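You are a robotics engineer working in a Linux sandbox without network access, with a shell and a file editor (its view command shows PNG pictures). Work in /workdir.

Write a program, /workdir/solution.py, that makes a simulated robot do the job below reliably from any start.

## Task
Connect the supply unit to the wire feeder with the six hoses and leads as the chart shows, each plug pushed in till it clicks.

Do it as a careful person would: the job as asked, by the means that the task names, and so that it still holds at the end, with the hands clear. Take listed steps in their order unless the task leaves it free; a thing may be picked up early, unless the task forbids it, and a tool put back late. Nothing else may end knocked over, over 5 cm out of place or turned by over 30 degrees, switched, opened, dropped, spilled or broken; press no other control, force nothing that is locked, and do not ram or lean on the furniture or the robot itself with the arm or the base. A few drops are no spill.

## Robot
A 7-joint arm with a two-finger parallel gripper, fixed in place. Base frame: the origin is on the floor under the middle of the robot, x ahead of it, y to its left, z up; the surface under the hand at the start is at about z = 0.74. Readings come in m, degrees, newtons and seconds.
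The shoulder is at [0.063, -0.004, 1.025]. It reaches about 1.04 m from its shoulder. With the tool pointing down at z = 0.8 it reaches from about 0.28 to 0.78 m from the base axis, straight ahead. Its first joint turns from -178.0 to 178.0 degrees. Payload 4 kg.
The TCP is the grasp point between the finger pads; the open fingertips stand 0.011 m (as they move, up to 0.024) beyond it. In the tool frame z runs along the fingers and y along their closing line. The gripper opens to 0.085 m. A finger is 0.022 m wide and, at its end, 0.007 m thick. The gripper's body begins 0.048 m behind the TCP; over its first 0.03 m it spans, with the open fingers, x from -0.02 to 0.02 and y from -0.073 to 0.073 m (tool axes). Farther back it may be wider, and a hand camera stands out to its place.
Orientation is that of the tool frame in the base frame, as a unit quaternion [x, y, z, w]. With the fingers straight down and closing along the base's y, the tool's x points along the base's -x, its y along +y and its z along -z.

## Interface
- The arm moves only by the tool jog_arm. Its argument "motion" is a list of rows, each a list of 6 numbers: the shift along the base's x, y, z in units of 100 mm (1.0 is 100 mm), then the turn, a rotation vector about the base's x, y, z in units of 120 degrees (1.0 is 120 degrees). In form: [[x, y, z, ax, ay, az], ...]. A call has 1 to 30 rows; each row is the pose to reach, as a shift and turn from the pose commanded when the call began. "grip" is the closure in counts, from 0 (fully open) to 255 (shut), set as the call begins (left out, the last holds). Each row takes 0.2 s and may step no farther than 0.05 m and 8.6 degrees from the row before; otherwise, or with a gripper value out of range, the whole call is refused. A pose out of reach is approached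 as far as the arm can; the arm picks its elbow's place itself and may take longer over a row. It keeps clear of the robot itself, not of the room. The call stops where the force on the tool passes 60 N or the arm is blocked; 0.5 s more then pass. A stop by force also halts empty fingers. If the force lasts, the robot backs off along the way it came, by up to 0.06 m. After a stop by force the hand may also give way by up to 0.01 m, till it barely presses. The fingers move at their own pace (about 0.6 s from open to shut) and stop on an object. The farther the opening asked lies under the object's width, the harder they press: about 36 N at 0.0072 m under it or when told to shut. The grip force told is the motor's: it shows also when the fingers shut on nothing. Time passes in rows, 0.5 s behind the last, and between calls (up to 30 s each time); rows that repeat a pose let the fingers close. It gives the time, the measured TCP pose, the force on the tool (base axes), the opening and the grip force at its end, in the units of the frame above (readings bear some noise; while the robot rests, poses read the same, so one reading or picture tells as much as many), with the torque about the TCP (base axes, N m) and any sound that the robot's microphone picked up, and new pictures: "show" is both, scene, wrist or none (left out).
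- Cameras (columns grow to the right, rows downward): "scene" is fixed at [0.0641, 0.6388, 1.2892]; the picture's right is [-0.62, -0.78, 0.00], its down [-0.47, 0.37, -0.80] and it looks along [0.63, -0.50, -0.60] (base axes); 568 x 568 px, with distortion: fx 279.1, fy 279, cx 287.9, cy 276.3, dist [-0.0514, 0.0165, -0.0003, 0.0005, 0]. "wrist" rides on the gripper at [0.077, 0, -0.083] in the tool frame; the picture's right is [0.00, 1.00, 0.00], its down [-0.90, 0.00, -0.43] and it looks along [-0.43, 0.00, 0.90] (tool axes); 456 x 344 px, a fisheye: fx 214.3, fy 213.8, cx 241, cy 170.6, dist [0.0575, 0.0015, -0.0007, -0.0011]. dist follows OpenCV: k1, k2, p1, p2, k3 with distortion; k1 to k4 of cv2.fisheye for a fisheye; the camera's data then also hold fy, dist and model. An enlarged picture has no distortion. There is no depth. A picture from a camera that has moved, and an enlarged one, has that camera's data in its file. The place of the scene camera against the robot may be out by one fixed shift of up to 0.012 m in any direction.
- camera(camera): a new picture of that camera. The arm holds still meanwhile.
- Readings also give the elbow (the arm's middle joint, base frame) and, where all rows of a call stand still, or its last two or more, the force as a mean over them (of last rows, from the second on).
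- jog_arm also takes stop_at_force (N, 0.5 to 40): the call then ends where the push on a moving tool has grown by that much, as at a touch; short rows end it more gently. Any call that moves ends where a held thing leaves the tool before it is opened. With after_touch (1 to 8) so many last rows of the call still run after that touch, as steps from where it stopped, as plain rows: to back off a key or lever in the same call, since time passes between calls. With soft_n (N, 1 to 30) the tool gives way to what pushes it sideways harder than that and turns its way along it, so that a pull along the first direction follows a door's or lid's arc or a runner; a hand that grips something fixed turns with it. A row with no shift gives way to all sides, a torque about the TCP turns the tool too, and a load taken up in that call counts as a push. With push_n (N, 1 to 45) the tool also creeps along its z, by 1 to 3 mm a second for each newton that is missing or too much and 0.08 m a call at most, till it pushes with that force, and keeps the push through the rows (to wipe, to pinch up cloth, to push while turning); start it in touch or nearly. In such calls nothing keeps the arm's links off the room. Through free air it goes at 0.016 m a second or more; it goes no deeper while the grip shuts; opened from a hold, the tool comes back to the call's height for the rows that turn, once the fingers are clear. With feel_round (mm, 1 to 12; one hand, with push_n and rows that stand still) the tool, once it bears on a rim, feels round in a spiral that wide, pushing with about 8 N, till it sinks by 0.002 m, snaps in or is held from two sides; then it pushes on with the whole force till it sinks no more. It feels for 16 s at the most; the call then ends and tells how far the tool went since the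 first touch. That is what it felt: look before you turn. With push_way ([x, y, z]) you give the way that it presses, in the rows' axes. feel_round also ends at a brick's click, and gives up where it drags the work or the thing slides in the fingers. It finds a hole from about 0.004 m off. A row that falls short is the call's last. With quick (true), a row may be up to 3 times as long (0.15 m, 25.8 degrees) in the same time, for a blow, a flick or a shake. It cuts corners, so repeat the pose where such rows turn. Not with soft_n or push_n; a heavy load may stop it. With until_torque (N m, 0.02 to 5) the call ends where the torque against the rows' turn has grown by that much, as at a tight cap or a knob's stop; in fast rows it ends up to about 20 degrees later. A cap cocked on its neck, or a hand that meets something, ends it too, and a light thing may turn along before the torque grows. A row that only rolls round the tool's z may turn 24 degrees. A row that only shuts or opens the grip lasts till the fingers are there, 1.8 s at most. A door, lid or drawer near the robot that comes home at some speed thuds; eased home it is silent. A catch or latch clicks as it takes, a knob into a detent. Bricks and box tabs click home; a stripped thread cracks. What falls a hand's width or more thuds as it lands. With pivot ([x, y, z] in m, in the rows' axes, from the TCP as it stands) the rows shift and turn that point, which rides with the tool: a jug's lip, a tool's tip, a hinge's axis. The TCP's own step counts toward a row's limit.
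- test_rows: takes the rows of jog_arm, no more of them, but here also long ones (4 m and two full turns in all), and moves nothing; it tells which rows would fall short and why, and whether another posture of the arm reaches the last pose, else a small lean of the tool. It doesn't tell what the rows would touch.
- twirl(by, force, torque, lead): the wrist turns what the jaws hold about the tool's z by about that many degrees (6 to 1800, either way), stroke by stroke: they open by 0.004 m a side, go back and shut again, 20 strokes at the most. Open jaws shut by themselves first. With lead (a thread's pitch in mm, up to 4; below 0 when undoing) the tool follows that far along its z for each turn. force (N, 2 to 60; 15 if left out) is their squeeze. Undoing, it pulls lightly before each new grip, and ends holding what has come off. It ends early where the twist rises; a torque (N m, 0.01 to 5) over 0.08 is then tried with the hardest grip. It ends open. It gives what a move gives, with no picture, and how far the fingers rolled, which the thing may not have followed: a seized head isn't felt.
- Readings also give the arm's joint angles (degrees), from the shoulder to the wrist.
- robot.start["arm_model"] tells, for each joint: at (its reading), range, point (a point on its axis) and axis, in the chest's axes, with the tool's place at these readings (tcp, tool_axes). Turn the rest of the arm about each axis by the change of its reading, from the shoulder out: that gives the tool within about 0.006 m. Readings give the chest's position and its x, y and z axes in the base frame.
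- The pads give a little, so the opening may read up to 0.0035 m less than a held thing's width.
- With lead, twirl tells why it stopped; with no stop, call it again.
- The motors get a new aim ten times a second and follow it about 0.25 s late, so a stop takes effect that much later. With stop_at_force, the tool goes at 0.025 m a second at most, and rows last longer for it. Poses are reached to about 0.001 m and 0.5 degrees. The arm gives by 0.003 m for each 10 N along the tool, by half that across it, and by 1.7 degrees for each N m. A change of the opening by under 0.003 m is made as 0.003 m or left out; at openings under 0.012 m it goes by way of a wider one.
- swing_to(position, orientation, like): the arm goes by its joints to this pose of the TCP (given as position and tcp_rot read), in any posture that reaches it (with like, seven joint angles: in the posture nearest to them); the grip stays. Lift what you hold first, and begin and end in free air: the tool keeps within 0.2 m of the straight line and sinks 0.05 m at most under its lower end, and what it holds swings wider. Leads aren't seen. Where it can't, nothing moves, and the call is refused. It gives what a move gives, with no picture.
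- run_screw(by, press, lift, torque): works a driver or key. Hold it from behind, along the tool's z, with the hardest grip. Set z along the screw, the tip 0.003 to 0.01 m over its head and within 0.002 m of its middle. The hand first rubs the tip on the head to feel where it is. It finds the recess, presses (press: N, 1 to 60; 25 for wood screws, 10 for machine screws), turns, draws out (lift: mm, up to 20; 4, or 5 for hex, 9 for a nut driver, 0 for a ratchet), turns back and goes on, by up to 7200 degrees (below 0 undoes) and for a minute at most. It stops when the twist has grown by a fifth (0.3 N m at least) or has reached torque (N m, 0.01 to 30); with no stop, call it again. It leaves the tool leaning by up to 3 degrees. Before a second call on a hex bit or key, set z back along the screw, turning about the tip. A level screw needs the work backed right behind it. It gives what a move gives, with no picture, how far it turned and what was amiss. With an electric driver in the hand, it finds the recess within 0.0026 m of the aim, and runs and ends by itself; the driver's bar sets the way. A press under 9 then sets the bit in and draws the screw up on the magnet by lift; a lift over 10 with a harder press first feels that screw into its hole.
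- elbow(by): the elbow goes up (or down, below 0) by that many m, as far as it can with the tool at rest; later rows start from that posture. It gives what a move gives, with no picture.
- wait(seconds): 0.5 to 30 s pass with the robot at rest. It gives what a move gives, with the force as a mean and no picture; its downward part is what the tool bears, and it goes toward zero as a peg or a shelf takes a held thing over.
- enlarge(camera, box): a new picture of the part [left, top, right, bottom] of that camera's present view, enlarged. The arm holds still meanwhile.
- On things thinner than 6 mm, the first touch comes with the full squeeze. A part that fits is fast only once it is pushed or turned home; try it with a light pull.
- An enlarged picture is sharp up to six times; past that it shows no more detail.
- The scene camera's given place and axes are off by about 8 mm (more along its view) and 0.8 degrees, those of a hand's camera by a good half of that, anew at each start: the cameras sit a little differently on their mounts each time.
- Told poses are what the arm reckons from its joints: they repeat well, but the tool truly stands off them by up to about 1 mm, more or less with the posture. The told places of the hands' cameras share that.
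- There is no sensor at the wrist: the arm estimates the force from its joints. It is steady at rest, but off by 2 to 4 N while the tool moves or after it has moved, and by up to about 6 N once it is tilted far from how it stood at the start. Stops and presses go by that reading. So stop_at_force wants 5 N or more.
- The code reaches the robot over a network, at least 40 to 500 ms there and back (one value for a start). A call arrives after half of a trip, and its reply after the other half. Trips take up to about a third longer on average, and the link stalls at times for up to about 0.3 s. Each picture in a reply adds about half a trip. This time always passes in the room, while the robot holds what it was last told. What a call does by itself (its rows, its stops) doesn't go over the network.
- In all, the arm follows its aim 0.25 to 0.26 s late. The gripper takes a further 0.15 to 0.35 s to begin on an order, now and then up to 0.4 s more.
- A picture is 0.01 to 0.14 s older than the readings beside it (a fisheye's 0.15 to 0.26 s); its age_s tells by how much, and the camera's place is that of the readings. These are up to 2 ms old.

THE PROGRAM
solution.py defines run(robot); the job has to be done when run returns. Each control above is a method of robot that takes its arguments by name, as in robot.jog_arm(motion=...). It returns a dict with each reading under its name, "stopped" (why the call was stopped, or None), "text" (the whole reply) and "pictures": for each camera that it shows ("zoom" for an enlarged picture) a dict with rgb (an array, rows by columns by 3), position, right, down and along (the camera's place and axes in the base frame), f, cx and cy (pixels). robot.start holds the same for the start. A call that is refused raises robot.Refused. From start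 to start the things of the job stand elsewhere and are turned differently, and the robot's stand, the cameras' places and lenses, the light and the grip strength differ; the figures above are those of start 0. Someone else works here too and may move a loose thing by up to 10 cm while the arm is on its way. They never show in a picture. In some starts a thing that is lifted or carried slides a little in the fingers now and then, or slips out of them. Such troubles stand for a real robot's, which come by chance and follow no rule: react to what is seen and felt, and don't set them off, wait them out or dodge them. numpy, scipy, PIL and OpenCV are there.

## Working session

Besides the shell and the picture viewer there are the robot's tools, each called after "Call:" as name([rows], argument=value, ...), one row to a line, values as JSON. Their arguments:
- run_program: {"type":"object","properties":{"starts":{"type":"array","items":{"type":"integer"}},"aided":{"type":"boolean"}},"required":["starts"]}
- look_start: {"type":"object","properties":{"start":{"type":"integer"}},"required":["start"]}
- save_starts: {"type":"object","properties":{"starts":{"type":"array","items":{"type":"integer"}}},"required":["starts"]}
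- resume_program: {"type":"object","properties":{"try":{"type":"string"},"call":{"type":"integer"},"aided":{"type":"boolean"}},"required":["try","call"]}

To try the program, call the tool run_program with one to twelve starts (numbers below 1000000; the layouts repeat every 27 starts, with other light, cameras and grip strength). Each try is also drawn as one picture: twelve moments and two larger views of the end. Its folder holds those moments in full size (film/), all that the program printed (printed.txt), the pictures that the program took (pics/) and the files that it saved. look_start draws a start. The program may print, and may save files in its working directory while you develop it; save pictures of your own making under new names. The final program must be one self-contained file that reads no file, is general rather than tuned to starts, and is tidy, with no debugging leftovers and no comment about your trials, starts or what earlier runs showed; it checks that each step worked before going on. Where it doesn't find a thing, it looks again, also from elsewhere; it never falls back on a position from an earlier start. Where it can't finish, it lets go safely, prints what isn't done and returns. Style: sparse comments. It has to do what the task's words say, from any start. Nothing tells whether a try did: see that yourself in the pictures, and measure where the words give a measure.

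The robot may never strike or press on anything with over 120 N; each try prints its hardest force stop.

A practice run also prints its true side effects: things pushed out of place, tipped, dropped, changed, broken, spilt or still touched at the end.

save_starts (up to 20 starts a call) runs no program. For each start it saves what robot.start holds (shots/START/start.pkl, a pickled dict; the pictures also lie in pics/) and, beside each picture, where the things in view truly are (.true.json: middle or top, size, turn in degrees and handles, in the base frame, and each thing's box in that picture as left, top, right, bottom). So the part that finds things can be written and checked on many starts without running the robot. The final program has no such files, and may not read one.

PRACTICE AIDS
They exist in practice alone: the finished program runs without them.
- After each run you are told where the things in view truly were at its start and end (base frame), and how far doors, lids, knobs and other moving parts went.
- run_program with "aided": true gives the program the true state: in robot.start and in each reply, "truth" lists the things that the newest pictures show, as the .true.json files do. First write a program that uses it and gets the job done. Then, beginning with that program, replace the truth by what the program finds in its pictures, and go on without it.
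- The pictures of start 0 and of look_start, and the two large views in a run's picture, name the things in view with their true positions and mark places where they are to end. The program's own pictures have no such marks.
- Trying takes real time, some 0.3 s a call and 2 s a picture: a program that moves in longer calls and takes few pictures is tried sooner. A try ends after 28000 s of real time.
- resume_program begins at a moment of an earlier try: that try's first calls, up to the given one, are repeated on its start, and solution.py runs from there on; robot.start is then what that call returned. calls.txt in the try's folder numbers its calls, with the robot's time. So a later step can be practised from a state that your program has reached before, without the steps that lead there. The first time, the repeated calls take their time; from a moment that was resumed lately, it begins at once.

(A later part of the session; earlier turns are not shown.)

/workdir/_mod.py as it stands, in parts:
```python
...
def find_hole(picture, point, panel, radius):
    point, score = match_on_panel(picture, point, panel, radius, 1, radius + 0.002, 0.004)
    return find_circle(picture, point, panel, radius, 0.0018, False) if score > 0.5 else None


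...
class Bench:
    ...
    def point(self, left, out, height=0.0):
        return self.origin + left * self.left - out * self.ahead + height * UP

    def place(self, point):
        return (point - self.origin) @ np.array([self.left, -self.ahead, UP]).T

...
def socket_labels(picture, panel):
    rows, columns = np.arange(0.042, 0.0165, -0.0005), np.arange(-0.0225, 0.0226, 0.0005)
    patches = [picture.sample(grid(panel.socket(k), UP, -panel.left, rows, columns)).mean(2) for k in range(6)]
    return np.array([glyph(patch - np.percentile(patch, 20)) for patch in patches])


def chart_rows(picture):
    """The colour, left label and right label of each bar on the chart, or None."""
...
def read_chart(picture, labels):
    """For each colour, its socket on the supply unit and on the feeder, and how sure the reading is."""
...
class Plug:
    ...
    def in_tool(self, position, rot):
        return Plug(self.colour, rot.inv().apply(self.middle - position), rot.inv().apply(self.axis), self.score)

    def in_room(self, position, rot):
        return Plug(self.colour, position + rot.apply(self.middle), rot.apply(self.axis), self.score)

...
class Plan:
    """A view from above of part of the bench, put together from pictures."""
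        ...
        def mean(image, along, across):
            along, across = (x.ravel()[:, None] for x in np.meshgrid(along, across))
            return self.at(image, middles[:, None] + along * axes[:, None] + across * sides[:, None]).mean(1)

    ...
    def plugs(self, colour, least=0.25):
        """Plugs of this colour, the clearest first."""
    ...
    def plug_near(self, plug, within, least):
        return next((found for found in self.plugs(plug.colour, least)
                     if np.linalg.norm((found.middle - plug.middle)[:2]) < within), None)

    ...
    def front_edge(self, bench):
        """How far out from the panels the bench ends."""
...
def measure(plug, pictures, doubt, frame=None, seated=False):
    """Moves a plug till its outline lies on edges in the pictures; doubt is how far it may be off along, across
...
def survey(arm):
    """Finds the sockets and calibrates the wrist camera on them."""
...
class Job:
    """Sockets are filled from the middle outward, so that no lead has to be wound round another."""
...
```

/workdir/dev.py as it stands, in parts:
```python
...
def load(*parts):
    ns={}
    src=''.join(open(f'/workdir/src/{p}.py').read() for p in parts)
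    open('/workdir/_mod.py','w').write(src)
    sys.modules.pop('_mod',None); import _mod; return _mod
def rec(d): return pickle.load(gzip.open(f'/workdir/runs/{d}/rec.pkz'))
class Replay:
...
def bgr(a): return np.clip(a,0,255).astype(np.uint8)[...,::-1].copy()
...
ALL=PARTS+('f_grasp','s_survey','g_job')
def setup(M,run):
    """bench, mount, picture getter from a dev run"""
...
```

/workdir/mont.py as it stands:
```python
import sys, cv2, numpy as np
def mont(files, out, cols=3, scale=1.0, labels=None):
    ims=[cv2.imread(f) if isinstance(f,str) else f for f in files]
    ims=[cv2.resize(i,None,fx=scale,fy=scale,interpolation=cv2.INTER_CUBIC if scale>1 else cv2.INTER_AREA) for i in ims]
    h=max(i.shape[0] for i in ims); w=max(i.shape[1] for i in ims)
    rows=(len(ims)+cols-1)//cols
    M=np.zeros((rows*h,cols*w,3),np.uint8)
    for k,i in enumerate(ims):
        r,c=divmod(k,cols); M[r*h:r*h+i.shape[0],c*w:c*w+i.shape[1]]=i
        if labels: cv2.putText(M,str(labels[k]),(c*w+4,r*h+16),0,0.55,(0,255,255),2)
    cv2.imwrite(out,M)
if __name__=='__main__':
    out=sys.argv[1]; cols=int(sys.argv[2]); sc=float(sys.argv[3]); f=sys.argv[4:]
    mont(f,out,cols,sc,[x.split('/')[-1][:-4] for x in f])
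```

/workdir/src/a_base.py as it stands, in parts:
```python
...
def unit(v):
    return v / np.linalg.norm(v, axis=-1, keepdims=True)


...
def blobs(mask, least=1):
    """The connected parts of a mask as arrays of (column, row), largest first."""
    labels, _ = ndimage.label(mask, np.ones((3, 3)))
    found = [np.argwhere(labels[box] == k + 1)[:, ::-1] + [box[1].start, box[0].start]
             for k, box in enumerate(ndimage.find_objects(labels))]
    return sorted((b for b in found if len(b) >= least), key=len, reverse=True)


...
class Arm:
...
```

View /workdir/v/a.png

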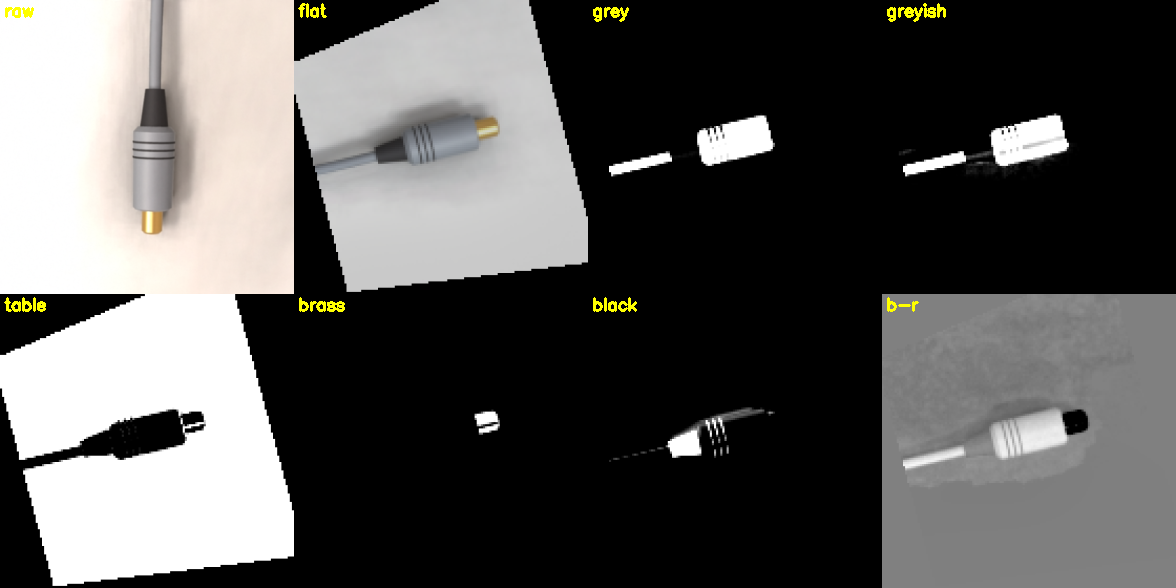

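```bash
cd /workdir && cat src/b_units.py src/c_chart.py; sed -n 1,30p runs/022_start35/log.txt | cut -c1-200
```

```text
# ---------------------------------------------------------------- the two units and their sockets

@dataclass
class Unit:
    middle: np.ndarray  # of the row of sockets
    heading: float  # into the panel

    ahead = property(lambda self: level(self.heading))
    left = property(lambda self: level(self.heading + 90))

    def socket(self, index):
        return self.middle + (2.5 - index) * PITCH * self.left


def painted_boxes(picture):
    """Rough middles of the red and the teal box, or None."""
    steps = np.arange(-115, 116) * 0.01
    points = grid(UP * (TABLE_ABOUT + 0.09), level(0), level(90), steps, steps)
    colours = picture.sample(points, balanced(cv2.GaussianBlur(picture.rgb, (0, 0), 1.5)))
    r, g, b = np.log(colours + 1e-3).transpose(2, 0, 1)
    masks = (r - g > 0.25) & (b - g > -0.05) & (r - b > 0.15), (g - r > 0.15) & (abs(g - b) < 0.5 * (g - r))
    reds, teals = ([(points[p[:, 1], p[:, 0]].mean(0), len(p))
                    for p in blobs(ndimage.binary_opening(mask, np.ones((5, 5))), 150)] for mask in masks)
    pairs = [(min(n, m), red, teal) for red, n in reds for teal, m in teals
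             if 0.28 < np.linalg.norm(red - teal) < 0.5]
    return max(pairs, key=lambda pair: pair[0])[1:] if pairs else None


def find_socket_row(picture, guess):
    """The row of six light rings nearest to a guessed unit, or None."""
    grey = picture.tones.mean(2)
    spots = []
    for threshold in (0.36, 0.44, 0.52):
        for pixels in blobs(grey > threshold, 30):
            if len(pixels) > 1500:
                continue
            hull = cv2.convexHull(pixels.astype(np.int32))[:, 0]
            spot = picture.on_plane(cv2.minAreaRect(hull)[0], guess.middle)
            outline = picture.on_plane(hull, spot, guess.ahead) - spot
            radius = np.linalg.norm(outline, axis=1)
            if (abs(radius.mean() / RING_RADIUS - 0.97) < 0.25 and radius.std() < 0.13 * radius.mean()
                    and np.linalg.norm(spot - guess.middle) < 0.3
                    and all(np.linalg.norm(spot - other) > 0.012 for other in spots)):
                spots.append(spot)
    spots, rows = np.array(spots), []
    for first in spots:
        for last in spots:
            if abs((first - last) @ guess.left / (5 * PITCH) - 1) < 0.15:
                expected = np.linspace(first, last, 6)
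                miss = np.linalg.norm(expected[:, None] - spots, axis=2).min(1)
                if np.sort(miss)[4] < 0.005:
                    rows.append(Unit((first + last) / 2, heading_of(first - last) - 90))
    rows = [row for row in rows if np.linalg.norm(row.middle - guess.middle) < 0.14
            and sum(find_ring(picture, row.socket(k), row, 0.006) is not None for k in range(6)) >= 3]
    return min(rows, key=lambda row: np.linalg.norm(row.middle - guess.middle), default=None)


def find_circle(picture, point, panel, radius, band, light_inside):
    """The middle of a circular edge on a panel, or None; part of it may be hidden."""
    grey = picture.rgb.mean(2)
    turn = np.arange(48) * np.pi / 24
    spokes = np.outer(np.cos(turn), panel.left) + np.outer(np.sin(turn), UP)
    radii = np.linspace(radius - band, radius + band, 37)
    for _ in range(3):
        clear = picture.sees(point + spokes * (radius + band / 2), margin=0.0005)
        if clear.sum() < 30:
            return None
        profile = picture.sample(point + spokes[clear, None] * radii[:, None], grey)
        terms = np.c_[np.cos(turn), np.sin(turn), np.ones(48)][clear]
        inside, outside = np.median(profile[:, :4]), np.median(profile[:, -4:])
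        if (inside < 1.3 * outside) if light_inside else (outside < 1.2 * inside):
            return None
        edge = radii[0] + (ramp(profile, outside, inside).sum(1) - 0.5) * (radii[1] - radii[0])
        weight = np.ones(len(edge))
        for _ in range(5):
            fit = np.linalg.lstsq(terms * weight[:, None], edge * weight, rcond=None)[0]
            miss = edge - terms @ fit
            weight = 1 / np.hypot(1, miss / 0.0002)
        point = point + fit[0] * panel.left + fit[1] * UP
    return point if np.percentile(abs(miss), 80) < 0.0005 and abs(fit[2] - radius) < 0.0014 else None


def match_on_panel(picture, point, panel, inner, outer, extent, search):
    """Where a light band between two radii fits best near a point on a panel, and how well."""
    cell = 0.0005
    half, extra = int(extent / cell), int(search / cell)
    steps = np.arange(-half - extra, half + extra + 1) * cell
    points = grid(point, UP, panel.left, steps, steps)
    radius = np.hypot(*np.mgrid[-half:half + 1, -half:half + 1]) * cell
    pattern = np.float32((radius > inner) & (radius < outer))
    _, score, _, (column, row) = cv2.minMaxLoc(
        cv2.matchTemplate(picture.sample(points, picture.rgb.mean(2)), pattern, cv2.TM_CCOEFF_NORMED))
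    return points[row + half, column + half], score


def find_ring(picture, point, panel, search=0.015):
    point, score = match_on_panel(picture, point, panel, 0.004, RING_RADIUS, 0.018, search)
    return find_circle(picture, point, panel, RING_RADIUS, 0.0036, True) if score > 0.6 else None


def find_hole(picture, point, panel, radius):
    point, score = match_on_panel(picture, point, panel, radius, 1, radius + 0.002, 0.004)
    return find_circle(picture, point, panel, radius, 0.0018, False) if score > 0.5 else None


def calibrate(pictures, units, mount):
    """Fits the camera's mount and both units to the rings in all pictures."""
    seen = []
    for picture in pictures:
        picture.remount(mount)
        for which, panel in enumerate(units):
            for index in range(6):
                point = panel.socket(index)
                if unit(point - picture.position) @ panel.ahead > 0.35:
                    ring = find_ring(picture, point, panel)
                    if ring is not None:
                        seen.append((picture, which, index, picture.project(ring)))

    def unpack(x):
        return [Unit(np.r_[x[k:k + 2], x[12]], np.degrees(x[k + 2])) for k in (6, 9)]

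    def misses(x):
        panels = unpack(x)
        for picture in pictures:
            picture.remount(x[:6])
        pixels = [picture.project(panels[which].socket(index)) - pixel for picture, which, index, pixel in seen]
        return np.concatenate(pixels + [0.2 * x[:6] / ([0.007] * 3 + [0.008] * 3),
                                        [0.2 * (x[12] - TABLE_ABOUT - SOCKET_HEIGHT) / 0.002],
                                        (x[6:12] - start[6:12]) * 0.1])

    start = np.concatenate([mount] + [np.r_[u.middle[:2], np.radians(u.heading)] for u in units]
                           + [units[0].middle[2:]])
    fit = least_squares(misses, start, x_scale=0.001, loss="soft_l1", f_scale=0.5)
    error = np.sqrt(np.mean(misses(fit.x) ** 2))
    counts = [sum(which == k for _, which, _, _ in seen) for k in (0, 1)]
    return unpack(fit.x), fit.x[:6], error, min(counts)


class Bench:
    """The two units as they stand, with places given to the left of their middle and out from their panels."""

    def __init__(self, units):
        self.units = units
        self.heading = heading_of(units[0].middle - units[1].middle) - 90
        self.ahead, self.left = level(self.heading), level(self.heading + 90)
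        self.origin = (units[0].middle + units[1].middle) / 2 - SOCKET_HEIGHT * UP
        self.table = self.origin[2]

    def point(self, left, out, height=0.0):
        return self.origin + left * self.left - out * self.ahead + height * UP

    def place(self, point):
        return (point - self.origin) @ np.array([self.left, -self.ahead, UP]).T

    def view(self, left, out, height, turn=0.0, tilt=0.0):
        return camera_at(self.point(left, out, height), attitude(self.heading + turn, tilt))

    def hides(self, points, eye):
        """Whether a unit is in the way between the eye and each point."""
        points, eye = self.place(points), self.place(eye)
        rays = eye - points + 1e-9
        hidden = np.zeros(points.shape[:-1], bool)
        for panel in self.units:
            left = self.place(panel.middle)[0]
            corners = np.array([[left - UNIT_LENGTH / 2, -UNIT_DEPTH, -1], [left + UNIT_LENGTH / 2, 0.0, UNIT_HEIGHT]])
            shares = np.sort([(corner - points) / rays for corner in corners], axis=0)
            hidden |= np.maximum(shares[0].max(-1), 0) < np.minimum(shares[1].min(-1), 1)
        return hidden


# ---------------------------------------------------------------- the chart

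COLOURS = {"black": (0.17, 0.17, 0.18), "blue": (0.25, 0.44, 0.85), "red": (0.82, 0.23, 0.22),
           "green": (0.22, 0.55, 0.33), "grey": (0.53, 0.57, 0.64), "yellow": (0.95, 0.78, 0.22)}


def glyph(ink):
    """A word or digit cut out by its outline and brought to a standard size."""
    ink = np.clip(ink / np.percentile(ink, 97), 0, 1)
    ink = cv2.resize(ink, None, fx=4, fy=4, interpolation=cv2.INTER_LINEAR)
    marks = np.concatenate(blobs(ink > 0.5, 60) or [np.array([[0, 0], [3, 3]])])
    (left, top), (right, bottom) = marks.min(0), marks.max(0) + 1
    cut = cv2.resize(ink[top:bottom, left:right], (48, 24), interpolation=cv2.INTER_AREA)
    cut = cv2.GaussianBlur(cut, (0, 0), 1.2)
    cut = cut - cv2.GaussianBlur(cut, (0, 0), 6)
    return unit(cut.ravel() - cut.mean())


def socket_labels(picture, panel):
    rows, columns = np.arange(0.042, 0.0165, -0.0005), np.arange(-0.0225, 0.0226, 0.0005)
    patches = [picture.sample(grid(panel.socket(k), UP, -panel.left, rows, columns)).mean(2) for k in range(6)]
    return np.array([glyph(patch - np.percentile(patch, 20)) for patch in patches])


def chart_rows(picture):
    """The colour, left label and right label of each bar on the chart, or None."""
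    rgb = cv2.GaussianBlur(picture.rgb[::-1, ::-1].copy(), (0, 0), 0.7)
    paper = cv2.morphologyEx(rgb, cv2.MORPH_CLOSE, np.ones((25, 1))) + 1
    ink = 1 - (rgb / paper).min(2)
    bars = [b for b in blobs(ink > 0.3, 300) if np.ptp(b[:, 0]) > 110 and 8 < np.ptp(b[:, 1]) < 30]
    extents = np.array([[b[:, 0].min(), b[:, 0].max()] for b in bars]).reshape(-1, 2)
    groups = [[b for b, e in zip(bars, extents) if abs(e - extent).max() < 14] for extent in extents]
    bars = max(groups, key=len, default=[])
    if len(bars) != 6:
        return None
    half = int(np.ptp([b[:, 1].mean() for b in bars]) / 10)
    rows = []
    for bar in bars:
        left, right = bar[:, 0].min(), bar[:, 0].max()
        span = right - left
        ends = [bar[abs(bar[:, 0] - x) < 0.06 * span] for x in (left, right)]
        y0, y1 = (int(round(end[:, 1].mean())) for end in ends)
        x = left + int(0.05 * span)
        colour = np.median((rgb / paper)[y0 - 2:y0 + 3, x - 3:x + 4], axis=(0, 1))
        word = ink[y0 - half:y0 + half + 1, max(left - int(0.39 * span), 0):left - 6]
        digit = ink[y1 - half:y1 + half + 1, right + 6:right + int(0.22 * span)]
        if min(word.shape + digit.shape) < 8:
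            return None
        rows.append((colour, glyph(word - np.percentile(word, 20)), glyph(digit - np.percentile(digit, 20))))
    return rows


def best_pairing(scores):
    """The best one-to-one pairing and how much worse the next best one is."""
    rows, columns = linear_sum_assignment(-scores)
    others = []
    for row, column in zip(rows, columns):
        barred = scores.copy()
        barred[row, column] = -99
        others.append(barred[linear_sum_assignment(-barred)].sum())
    return columns, scores[rows, columns].sum() - max(others)


def read_chart(picture, labels):
    """For each colour, its socket on the supply unit and on the feeder, and how sure the reading is."""
    rows = chart_rows(picture)
    if rows is None:
        return None, 0.0
    colours, words, digits = (np.array(column) for column in zip(*rows))
    names, sure = best_pairing(-np.linalg.norm(colours[:, None] - list(COLOURS.values()), axis=2))
    (supply, sure_left), (feeder, sure_right) = best_pairing(words @ labels[0].T), best_pairing(digits @ labels[1].T)
    wiring = {list(COLOURS)[n]: (int(s), int(f)) for n, s, f in zip(names, supply, feeder)}
    return wiring, min(sure, sure_left, sure_right)
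17 calibrated [0.0006 -0.0004 -0.007 -0.0056 -0.0073 0.0016] 0.1087 26 [Unit(middle=array([0.6438832 , 0.27078446, 0.78307331]), heading=np.float64(0.07650302998078033)), Unit(middle=array([ 0.6440419
23 chart {'black': (0, 1), 'red': (2, 0), 'blue': (1, 2), 'yellow': (5, 3), 'green': (3, 4), 'grey': (4, 5)} 0.4256
27 === connect the yellow plug in socket 6 of the supply unit
29 top yellow 0.9931 [0.392 0.151 0.0087] 80.76 0.7369
30 hover [-0.196 -0.0901 -0.268]
31 near yellow 1.007 [0.392 0.151 0.0084] 80.78 0.3096
31 grasp [80.8 5.3 0] 0.02228 True width 0.018 0.0055 [0.386 0.151 0.0262]
33 down [0 0.0006 -0.0002] [0.7 2 0.6]
34 shut 0.0177 [0.6 2.1 0.9]
37 hand yellow 1.12 [0.0566 0.0961 0.0489] 0.4695 0.08645
37   in hand [-0.0035 0.0013 0.0191] [-0.996 0.0046 0.0844] tip moved [0.388 1.4 0.462]
39 hand yellow 1.017 [0.0555 0.0512 0.0444] -0.1499 0.2142
39   in hand [-0.0033 0.0009 0.0193] [-0.997 0.0038 0.0822] tip moved [0.12 -0.42 0.183]
39 hole [0.5 0.0004 0.461]
41   push 0.09893 [-0.757 -0.628 -0.737]
42   push 3.398 [-0.177 -2.6 -0.207]
43   push 4.398 [-0.148 -5.2 0.393]
44   push 4.297 [-0.149 -8.2 0.093]
45   push 7.198 [0.151 -8.8 0.322]
46   push 10.6 [0.0087 -10 0.249]
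47   push 13 [0.0085 -10.4 0.306]
48   ! jog_arm None ['heard: snap']
48   push 10.4 [-0.0934 -14.5 0.106]
56 === connect the grey plug in socket 5 of the supply unit
58 top grey 0.8678 [0.332 0.103 0.0087] 88.7 4.558
59 hover [0.661 -0.638 -0.307]
60 near grey 0.8358 [0.331 0.103 0.0084] 88.47 2.05
60 grasp [88.5 7.1 0] 0.1373 True width 0.018 0.0055 [0.325 0.104 0.026]
62 down [0.0002 0.0001 0] [0.3 1.6 0.5]
63 shut 0.0177 [0.1 1.3 0.6]
```

```bash
cd /workdir && cat > stress.py <<'E'
from dev import *
from multiprocessing import Pool
import dev
class D:
    def __getattr__(s,n): return lambda *a,**k: None
M=load(*ALL); M.DEV=D()
def vec(t): return np.array([float(x) for x in t.split()])
def one(a):
    run,name,level,blur,noise=a
    st,log=dev.rec(run); rng=np.random.default_rng(1)
    first=[np.asarray(o['pictures']['zoom']['rgb']) for n,k,o in log if n=='enlarge']
    ref=np.median([np.percentile(x.max(2),78) for x in first[::5]])
    gain=1 if not level else level/ref
    def mod(p):
        x=np.asarray(p['rgb'],np.float32)*gain
        if blur: x=cv2.GaussianBlur(x,(0,0),blur)
        if noise: x=x+cv2.GaussianBlur(rng.normal(0,noise*2,x.shape).astype(np.float32),(0,0),0.6)
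        p['rgb']=np.clip(np.round(x),0,255).astype(np.uint8)
    for p in st['pictures'].values(): mod(p)
    for n,k,o in log:
        for p in (o.get('pictures') or {}).values(): mod(p)
    keep=dev.rec; dev.rec=lambda d:(st,log)
    b,pic,_=setup(M,run); out=[]
    try:
        r=Replay(run); arm=M.Arm(r); b2,w=M.survey(arm); out.append('survey %.1fmm %s'%(np.linalg.norm(b2.origin-b.origin)*1000,'ok' if w==dict(black=(0,1),blue=(1,2),red=(2,0),green=(3,4),grey=(4,5),yellow=(5,3)) else w))
    except Exception as e: out.append('survey FAIL %r'%e)
    dev.rec=keep
    i=min(int(f.split('/d')[-1].split('_')[0]) for f in glob.glob(f'runs/{run}/d*_plan.jpg'))
    pl=M.Plan(b,[pic(27-2),pic(27)],(-0.6,0.6),(-0.06,0.48))
    out.append('edge %.3f'%pl.front_edge(b))
    out.append(' '.join(c[:3]+':'+','.join('%d'%(p.score*100) for p in pl.plugs(c,0.25)[:3]) for c in M.COLOURS))
    tops={};hands=[];holes=[];seats=[];cur=None;lines=open(f'runs/{run}/log.txt').read().splitlines()
    job=M.Job(None,b,dict(black=(0,1),blue=(1,2),red=(2,0),green=(3,4),grey=(4,5),yellow=(5,3)))
    for k,l in enumerate(lines):
        t=l.split(); i=int(t[0])
        if t[1]=='===' and t[2]=='connect': cur=[s for s in job.sockets if str(s)==l.split('connect ')[1].strip()][0]
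        if t[1]=='top':
            u,v,z=vec(l.split('[')[1].split(']')[0]); q=M.Plan(b,[pic(i)],(u-.07,u+.07),(v-.07,v+.07),0.001).plug_near(M.Plug(t[2],b.point(u,v,z),M.level(0)),0.012,0.0)
            tops[t[2]]=min(tops.get(t[2],1),q.score if q else 0)
        if t[1]=='hole' and t[2]!='None' and cur.colour in('grey','black','yellow'):
            p=pic(i); h=M.find_hole(p,cur.point,cur.panel,M.Plug(cur.colour,0,0).size[1]+0.0006)
            holes.append(99 if h is None else np.linalg.norm((b.place(h)-b.place(cur.point))*1000-vec(l.split('[')[1].split(']')[0])))
            parts=lines[k-1].split('['); held=M.Plug(cur.colour,vec(parts[1].split(']')[0]),M.unit(vec(parts[2].split(']')[0])))
            pos,rot,_=p.hand; plug=M.Plug(held.colour,held.middle+[0.0005,0.0002,-0.0005],held.axis).in_room(pos,rot); side=rot.apply([0,1,0])
            f=M.measure(plug,[p],[0.0015,0.0005,0.001,0.01,0.04],np.array([plug.axis,side,np.cross(plug.axis,side)]))
            hands.append(np.linalg.norm((f.in_tool(pos,rot).tip-held.tip)[1:])*1000)
        if t[1]=='seat' and t[2] in('grey','black') and float(t[3])>0.5:
            u=vec(l.split('[')[1].split(']')[0])[0]; s=min(job.sockets,key=lambda s:abs(b.place(s.point)[0]-u))
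            seats.append(M.measure(s.home,[pic(i)],[0.006,0.001,0.0015,0.04,0.07],seated=True).score)
    out.append('top '+' '.join('%s%d'%(c[:3],tops[c]*100) for c in M.COLOURS if c in tops))
    out.append('hole %.2f tip %.2f seat %.2f'%(max(holes),max(hands),min(seats)))
    return '%s %-7s '%(run[4:],name)+' | '.join(out)
if __name__=='__main__':
    cases=dict(plain=(0,0,0),dark=(115,0,1),b255=(258,0,0),b280=(280,0,0),b310=(310,0,0),blur=(0,1.0,0),noise=(0,0,3))
    names=sys.argv[2].split(',') if len(sys.argv)>2 else cases
    with Pool(2) as p:
        for r in p.imap(one,[(run,n,*cases[n]) for run in sys.argv[1].split(',') for n in names]): print(r,flush=True)
E
export OMP_NUM_THREADS=1 OPENBLAS_NUM_THREADS=1; time python3 stress.py 022_start35,022_start58,022_start103; python3 stress.py 022_start33 plain
```

```text
start35 plain   survey 0.0mm ok | edge 0.384 | bla:89,77 blu:99,96 red:98,96 gre:99,97 gre:97,97 yel:94,93 | top bla88 blu99 red99 gre99 gre98 yel98 | hole 0.07 tip 0.18 seat 0.86
start35 dark    survey 0.0mm ok | edge 0.384 | bla:87,75 blu:99,96 red:98,97 gre:99,97 gre:95,94 yel:94,92 | top bla86 blu99 red99 gre99 gre97 yel98 | hole 0.07 tip 0.16 seat 0.82
start35 b255    survey 0.0mm ok | edge 0.384 | bla:88,76 blu:97,93 red:98,91 gre:96,94 gre:97,95 yel:95,92 | top bla87 blu98 red98 gre98 gre97 yel98 | hole 0.07 tip 0.22 seat 0.85
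start35 b280    survey FAIL AssertionError((32, 'jog_arm', 'enlarge')) | edge 0.382 | bla:87,73 blu:95,91 red:98,91 gre:93,91 gre:97,93 yel:94,90 | top bla81 blu98 red98 gre98 gre97 yel97 | hole 0.07 tip 0.21 seat 0.86
start35 b310    survey FAIL AssertionError((32, 'jog_arm', 'enlarge')) | edge 0.382 | bla:80,65 blu:88,88 red:98,91 gre:92,89 gre:97,90 yel:93,81 | top bla75 blu98 red97 gre98 gre97 yel93 | hole 0.07 tip 0.15 seat 0.70
start35 blur    survey 0.0mm ok | edge 0.382 | bla:91,81 blu:98,95 red:96,95 gre:98,95 gre:95,93 yel:90,90 | top bla88 blu99 red99 gre99 gre98 yel98 | hole 0.06 tip 0.13 seat 0.78
start35 noise   survey 0.0mm ok | edge 0.384 | bla:88,75 blu:98,96 red:98,96 gre:99,97 gre:85,81 yel:93,93 | top bla87 blu99 red99 gre99 gre96 yel98 | hole 0.05 tip 0.19 seat 0.80
start58 plain   survey 0.0mm ok | edge 0.380 | bla:99,85,27 blu:97,97 red:98,95 gre:98,94 gre:93,84 yel:95,90 | top bla95 blu99 red99 gre99 gre98 yel98 | hole 0.01 tip 0.25 seat 0.79
start58 dark    survey 0.0mm ok | edge 0.380 | bla:99,85,25 blu:98,97 red:96,95 gre:98,94 gre:83,81 yel:95,91 | top bla94 blu99 red99 gre99 gre98 yel98 | hole 0.01 tip 0.23 seat 0.78
start58 b255    survey 0.0mm ok | edge 0.380 | bla:99,83,28 blu:97,92 red:97,90 gre:98,89 gre:92,85 yel:95,89 | top bla94 blu99 red98 gre98 gre98 yel98 | hole 0.01 tip 0.29 seat 0.80
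start58 b280    survey 0.0mm ok | edge 0.380 | bla:99,79,28 blu:97,90 red:98,89 gre:98,89 gre:94,78 yel:95,85 | top bla94 blu99 red97 gre98 gre98 yel98 | hole 0.01 tip 0.35 seat 0.82
start58 b310    survey FAIL AssertionError((0, 'swing_to', 'jog_arm')) | edge 0.380 | bla:99,74,29 blu:97,90 red:97,86 gre:98,89 gre:96,30 yel:95,73 | top bla92 blu99 red91 gre97 gre98 yel98 | hole 0.01 tip 0.34 seat 0.69
start58 blur    survey 0.0mm ok | edge 0.380 | bla:99,88 blu:97,95 red:93,88 gre:95,91 gre:89,76 yel:86,85 | top bla94 blu99 red99 gre99 gre99 yel99 | hole 0.05 tip 0.21 seat 0.74
start58 noise   survey 0.0mm ok | edge 0.380 | bla:89,82,29 blu:97,96 red:96,95 gre:97,93 gre:61,61 yel:94,90 | top bla95 blu99 red99 gre98 gre93 yel98 | hole 0.02 tip 0.29 seat 0.76
start103 plain   survey 0.0mm ok | edge 0.380 | bla:98,81 blu:97,94 red:95,93 gre:96,95 gre:96,96 yel:90,90 | top bla95 blu99 red99 gre99 gre98 yel98 | hole 0.05 tip 0.25 seat 0.82
start103 dark    survey 0.0mm ok | edge 0.380 | bla:97,79 blu:96,93 red:95,89 gre:96,95 gre:95,94 yel:90,89 | top bla93 blu99 red99 gre99 gre99 yel98 | hole 0.06 tip 0.26 seat 0.80
start103 b255    survey 0.0mm ok | edge 0.380 | bla:98,81 blu:97,92 red:95,93 gre:96,95 gre:96,96 yel:90,90 | top bla95 blu99 red99 gre99 gre98 yel98 | hole 0.05 tip 0.29 seat 0.82
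start103 b280    survey 0.0mm ok | edge 0.380 | bla:98,81 blu:96,87 red:93,93 gre:96,95 gre:96,95 yel:89,85 | top bla92 blu99 red98 gre98 gre98 yel98 | hole 0.05 tip 0.31 seat 0.82
start103 b310    survey FAIL AssertionError((32, 'jog_arm', 'enlarge')) | edge 0.380 | bla:94,72 blu:95,59 red:93,86 gre:95,94 gre:96,70 yel:87,75 | top bla85 blu99 red98 gre98 gre96 yel96 | hole 0.06 tip 0.26 seat 0.68
start103 blur    survey 0.0mm ok | edge 0.380 | bla:97,83 blu:94,89 red:91,78 gre:94,93 gre:93,90 yel:85,82 | top bla95 blu99 red99 gre99 gre99 yel98 | hole 0.06 tip 0.18 seat 0.76
start103 noise   survey 0.0mm ok | edge 0.380 | bla:98,79 blu:94,94 red:96,89 gre:96,95 gre:92,87 yel:91,90 | top bla94 blu99 red99 gre99 gre98 yel98 | hole 0.06 tip 0.31 seat 0.78
start33 plain   survey 0.0mm ok | edge 0.380 | bla:97,76 blu:99,75 red:99,97 gre:97,95 gre:96,86 yel:93,64 | top bla84 blu97 red98 gre98 gre99 yel92 | hole 0.10 tip 0.22 seat 0.78/workdir/_mod.py:491: RuntimeWarning: invalid value encountered in divide
  ink = np.clip(ink / np.percentile(ink, 97), 0, 1)
/workdir/_mod.py:491: RuntimeWarning: invalid value encountered in divide
  ink = np.clip(ink / np.percentile(ink, 97), 0, 1)

real	1m30.135s
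user	2m50.225s
sys	0m4.403s
```

```bash
cd /workdir && cat > _t.py <<'E'
from dev import *
import dev
M=load(*ALL)
ims=[];lab=[]
for run,gain in (('022_start33',1),('022_start33',1.12),('022_start35',280/172),('022_start35',310/172),('022_start103',310/184),('022_start58',310/162)):
    st,log=dev.rec(run)
    for n,k,o in log[:24]:
        for p in (o.get('pictures') or {}).values(): p['rgb']=np.clip(np.asarray(p['rgb'],np.float32)*gain,0,255).astype(np.uint8)
    keep=dev.rec; dev.rec=lambda d:(st,log); b,pic,_=setup(M,run); dev.rec=keep
    labels=[M.socket_labels(pic(i),u) for i,u in zip((19,21),b.units)]
    rows=M.chart_rows(pic(23))
    print(run,gain,M.read_chart(pic(23),labels), None if rows is None else np.round([r[0] for r in rows],2).tolist())
    ims.append(bgr(pic(23).rgb[::-1,::-1])); lab.append(run[4:]+' %.2f'%gain)
mont(ims,'v/a.png',3,0.8,lab)
E
python3 _t.py; grep -h chart runs/02*/log.txt | awk '{print $NF}' | sort -n | head -5
```

```text
022_start33 1 ({'yellow': (5, 3), 'red': (2, 0), 'black': (0, 1), 'green': (3, 4), 'blue': (1, 2), 'grey': (4, 5)}, np.float32(0.4735899)) [[0.9900000095367432, 0.800000011920929, 0.18000000715255737], [0.8799999952316284, 0.27000001072883606, 0.25], [0.2800000011920929, 0.25, 0.25999999046325684], [0.25999999046325684, 0.6000000238418579, 0.36000001430511475], [0.2800000011920929, 0.4699999988079071, 0.8600000143051147], [0.5400000214576721, 0.5699999928474426, 0.6200000047683716]]
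022_start33 1.12 ({'yellow': (5, 3), 'black': (0, 1), 'red': (2, 0), 'green': (3, 4), 'blue': (1, 2), 'grey': (4, 5)}, np.float32(0.45512676)) [[1.0, 0.8600000143051147, 0.17000000178813934], [0.3100000023841858, 0.2800000011920929, 0.2800000011920929], [0.9800000190734863, 0.30000001192092896, 0.25], [0.28999999165534973, 0.6299999952316284, 0.36000001430511475], [0.3100000023841858, 0.5299999713897705, 0.9300000071525574], [0.6100000143051147, 0.5899999737739563, 0.6200000047683716]]
022_start35 1.627906976744186 (None, 0.0) None
022_start35 1.802325581395349 (None, 0.0) None
022_start103 1.684782608695652 (None, 0.0) None
022_start58 1.9135802469135803 (None, 0.0) None
0.3902
0.4074
0.4213
0.4226
0.4232
```

View /workdir/v/a.png

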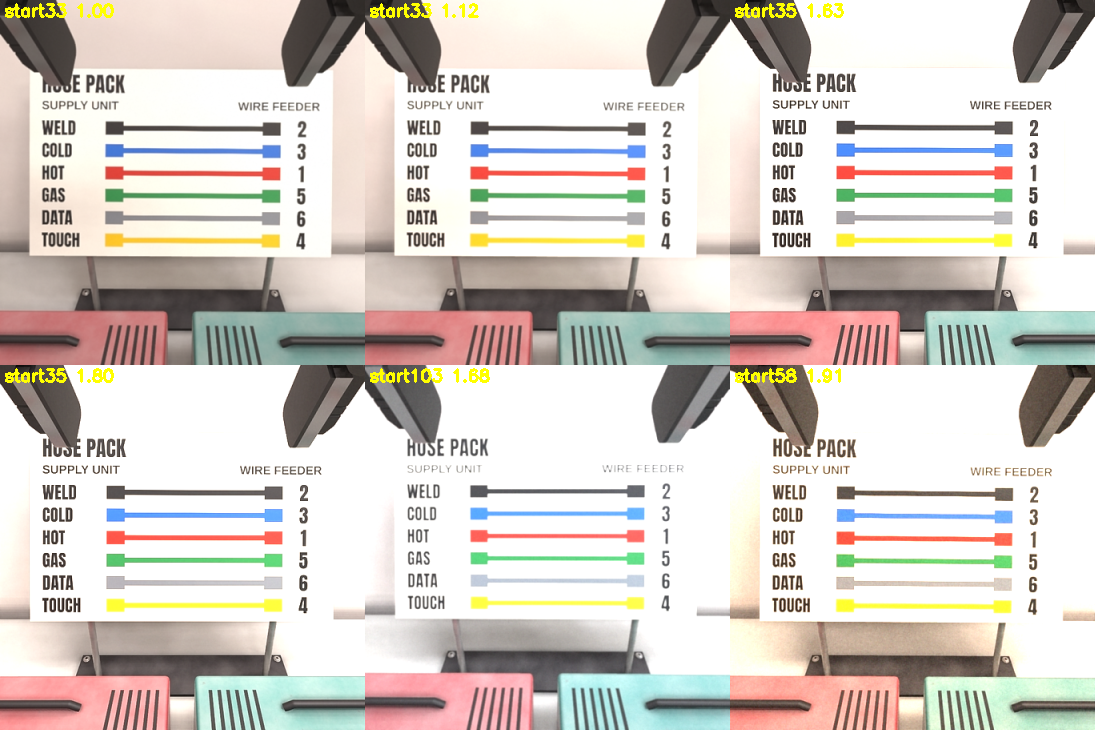

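```bash
cd /workdir && python3 - <<'E'
p='src/c_chart.py'; s=open(p).read()
s=s.replace("np.clip(ink / np.percentile(ink, 97), 0, 1)","np.clip(ink / (np.percentile(ink, 97) + 1e-6), 0, 1)")
s=s.replace("return unit(cut.ravel() - cut.mean())","return unit(cut.ravel() - cut.mean() + 1e-9)")
s=s.replace("def chart_rows(picture):","def chart_rows(picture, faintest):").replace("blobs(ink > 0.3, 300)","blobs(ink > faintest, 300)")
s=s.replace("    rows = chart_rows(picture)\n","    rows = chart_rows(picture, 0.3) or chart_rows(picture, 0.2) or chart_rows(picture, 0.13)\n")
open(p,'w').write(s)
E
sed -i 's/rows=M.chart_rows(pic(23))/rows=None/' _t.py; python3 _t.py; grep -n "did not get over" -B6 -A6 runs/022_start39/log.txt | cut -c1-260
```

```text
022_start33 1 ({'yellow': (5, 3), 'red': (2, 0), 'black': (0, 1), 'green': (3, 4), 'blue': (1, 2), 'grey': (4, 5)}, np.float32(0.47358942)) None
022_start33 1.12 ({'yellow': (5, 3), 'black': (0, 1), 'red': (2, 0), 'green': (3, 4), 'blue': (1, 2), 'grey': (4, 5)}, np.float32(0.4551263)) None
022_start35 1.627906976744186 ({'red': (2, 0), 'black': (0, 1), 'yellow': (5, 3), 'green': (3, 4), 'blue': (1, 2), 'grey': (4, 5)}, np.float32(0.43446875)) None
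022_start35 1.802325581395349 ({'yellow': (5, 3), 'black': (0, 1), 'red': (2, 0), 'blue': (1, 2), 'green': (3, 4), 'grey': (4, 5)}, np.float32(0.24835539)) None
022_start103 1.684782608695652 ({'yellow': (5, 3), 'black': (0, 1), 'blue': (1, 2), 'red': (2, 0), 'green': (3, 4), 'grey': (4, 5)}, np.float64(0.3339494367010676)) None
022_start58 1.9135802469135803 ({'yellow': (5, 3), 'red': (2, 0), 'black': (0, 1), 'green': (3, 4), 'blue': (1, 2), 'grey': (4, 5)}, np.float64(0.36303540996264605)) None
209-299 shut 0.0056 [0.8 0.8 6.4]
210-299 free place [0.352 0.312 0.009] 50 1.832 tail 0.2164
211-301   ! jog_arm stopped in row 10: the force on the tool changed by as much as was asked; the commanded pose now lies on the row's line, as far along as the tool got []
212-308 --- free the red plug in socket 3 of the supply unit [0.35 0.102 0.009]
213-308 ways [(3.6, 'red', 0, 'cable'), (9.4, 'black', 0, 'cable')]
214-311   ! jog_arm None ['out of reach, approached as far as the arm can: row 11 (row 11: joint 4 at its end (1 is at the shoulder); short by 0.002 m and 3.0 degrees)']
215:311 TROUBLE the hand did not get over the place to grasp
216-312   ! jog_arm None ['out of reach, approached as far as the arm can: row 2 (row 2: joint 4 at its end (1 is at the shoulder); short by 0.02 m and 0.0 degrees)']
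217-313   ! jog_arm None ['out of reach, approached as far as the arm can: row 1 (row 1: joint 4 at its end (1 is at the shoulder); short by 0.01 m and 0.0 degrees)']
218-323 --- free the red plug in socket 3 of the supply unit [0.348 0.102 0.009]
219-323 ways [(4.4, 'red', 0, 'cable'), (9.4, 'black', 0, 'cable')]
220-326 hover [-0.0607 0.181 -0.129]
221-326 grasp [48 -0 6] 1.912 False width 0.0075 0.003036 [0.302 0.142 0.0257]
--
230-344 shut 0.0068 [3.2 -1.8 1.9]
231-344 free place [0.292 0.168 0.009] -5.321 0.6605 tail 0.09184
232-353 --- free the red plug in socket 3 of the supply unit [0.29 0.162 0.009]
233-353 ways [(2.5, 'red', 0, 'body'), (4.2, 'red', 0, 'cable'), (9.9, 'black', 0, 'cable')]
234-355 top red 0.9642 [0.288 0.163 0.0087] 41.9 -2.284
235-356   ! jog_arm None ['out of reach, approached as far as the arm can: row 8 (row 8: joint 4 at its end (1 is at the shoulder); short by 0.001 m and 7.0 degrees)']
236:356 TROUBLE the hand did not get over the place to grasp
237-357   ! jog_arm None ['out of reach, approached as far as the arm can: row 2 (row 2: joint 4 at its end (1 is at the shoulder); short by 0.02 m and 0.0 degrees)']
238-358   ! jog_arm None ['out of reach, approached as far as the arm can: row 1 (row 1: joint 4 at its end (1 is at the shoulder); short by 0.013 m and 0.0 degrees)']
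239-362 --- free the red plug in socket 3 of the supply unit [0.288 0.165 0.009]
240-362 ways [(5.2, 'red', 0, 'cable'), (10.0, 'black', 0, 'cable')]
241-365 hover [0.54 0.326 0.111]
242-365 grasp [48 -0 0] 1.824 False width 0.0075 0.0034 [0.22 0.236 0.0241]
```

```bash
cd /workdir && for r in 022_start103 022_start54 022_start35 022_start69; do echo "== $r"; grep -v "push" runs/$r/log.txt | grep TROUBLE -B9 -A3 | cut -c1-170; done
```

```text
== 022_start103
27 === connect the yellow plug in socket 6 of the supply unit
29 top yellow 0.9388 [0.269 0.231 0.0087] 90.82 0.5691
30 hover [-0.379 -0.169 -0.0039]
31 near yellow 0.949 [0.269 0.231 0.0078] 90.78 0.5134
31 grasp [90.9 5.5 0] 0.004504 True width 0.018 0.0055 [0.263 0.231 0.0262]
33 down [0.0008 -0.0002 -0.0002] [0.1 -0.9 -1.5]
34 shut 0.0176 [0 -0.8 -1.4]
36 hand yellow 1.065 [0.0565 0.0958 0.0479] 0.2082 14.23
36   in hand [-0.0047 0.0013 0.0197] [-0.987 0.0065 -0.162] tip moved [0.213 1.5 -6.3]
37 TROUBLE the yellow plug sits badly in the fingers
45 seat yellow 0.07961 [0.0547 0.0202 0.0438] -0.4808 -0.2896
45 inspect the yellow plug in socket 6 of the supply unit score 0.07961 out 3.212
49 --- free the red plug in socket 3 of the supply unit [0.221 0.0431 0.009]
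== 022_start54
73 === connect the yellow plug in socket 6 of the supply unit
75 top yellow 0.9683 [0.198 0.168 0.0087] 88.98 1.083
76 hover [0.0186 -0.18 0.104]
77 near yellow 0.9795 [0.198 0.168 0.0091] 89 0.565
77 grasp [89 5.6 0] 1.794 True width 0.018 0.0028 [0.192 0.168 0.0293]
79 down [-0.0006 -0.0004 -0.0015] [-0.1 1.4 3.3]
80 shut 0.018 [0.7 0.8 3.8]
82 hand yellow 1.09 [0.0568 0.0967 0.0495] -0.5148 9.753
82   in hand [-0.0021 0.0014 0.0211] [-0.997 -0.0022 -0.0829] tip moved [1 1.3 -6.6]
83 TROUBLE the yellow plug sits badly in the fingers
90 seat yellow 0.1419 [0.0545 -0.0061 0.0445] -0.8771 -0.4475
90 inspect the yellow plug in socket 6 of the supply unit score 0.1419 out -23.09
94 === connect the black plug in socket 2 of the wire feeder
--
200 === connect the yellow plug in socket 6 of the supply unit
202 top yellow 1.015 [0.257 0.121 0.0087] 63.85 0.6019
203 hover [0.0314 -0.451 0.0336]
204 near yellow 1.014 [0.257 0.121 0.008] 63.81 0.2403
204 grasp [63.9 5.2 0] 0.02036 True width 0.018 0.0055 [0.252 0.124 0.0262]
206 down [-0.0009 0.0001 0.0003] [1.6 0.9 -0.1]
207 shut 0.0177 [1.4 1 0.1]
209 hand yellow 1.036 [0.0569 0.0956 0.0472] 0.379 7.784
209   in hand [-0.0034 0.0017 0.0196] [-0.999 0.0031 -0.0383] tip moved [-0.672 1.8 -2.4]
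210 TROUBLE the yellow plug sits badly in the fingers
217 seat yellow 0.1405 [0.0545 -0.0062 0.0446] -0.6635 0.272
217 inspect the yellow plug in socket 6 of the supply unit score 0.1405 out -23.15
221 === connect the yellow plug in socket 6 of the supply unit
== 022_start35
188   ! jog_arm None ['heard: snap']
196 === connect the blue plug in socket 3 of the wire feeder
198 top blue 1.022 [-0.354 0.287 0.0087] -84.33 0.7307
199 hover [-0.342 -0.678 0.231]
200 near blue 1.006 [-0.354 0.287 0.0089] -84.37 -0.1004
200 grasp [-84.3 4.9 0] 0.04361 True width 0.018 0.0055 [-0.348 0.288 0.0265]
202 down [0.0003 0.0003 0.0005] [0.6 -0.7 -0.3]
203 shut 0.0177 [0.7 -0.7 -0.3]
204   ! jog_arm stopped in row 3: the held thing left the tool; the commanded pose is now the measured one []
204 TROUBLE the blue lead slipped out of the fingers
209 seat blue 0.1144 [-0.148 -0.0055 0.0446] -0.7247 0.9566
209 inspect the blue plug in socket 3 of the wire feeder score 0.1144 out -22.52
213 === connect the red plug in socket 3 of the supply unit
== 022_start69
224   ! jog_arm None ['heard: snap']
232 === connect the yellow plug in socket 4 of the wire feeder
234 top yellow 0.9698 [-0.33 0.268 0.0087] -84.42 0.5144
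235 hover [0.319 0.428 -0.0262]
236 near yellow 0.9504 [-0.329 0.268 0.0078] -84.36 0.4122
236 grasp [-129.4 5.4 0] 0.008126 True width 0.018 0.0055 [-0.324 0.269 0.0262]
238 down [-0.0003 0.0006 0] [-0.2 1.5 1.5]
239 shut 0.018 [0 1.5 1.5]
240   ! jog_arm stopped in row 6: the held thing left the tool; the commanded pose is now the measured one ['heard: thud']
240 TROUBLE the yellow lead slipped out of the fingers
245 seat yellow 0.1259 [-0.194 -0.006 0.0443] 0.992 -0.561
245 inspect the yellow plug in socket 4 of the wire feeder score 0.1259 out -23.02
249 === connect the red plug in socket 3 of the supply unit
```

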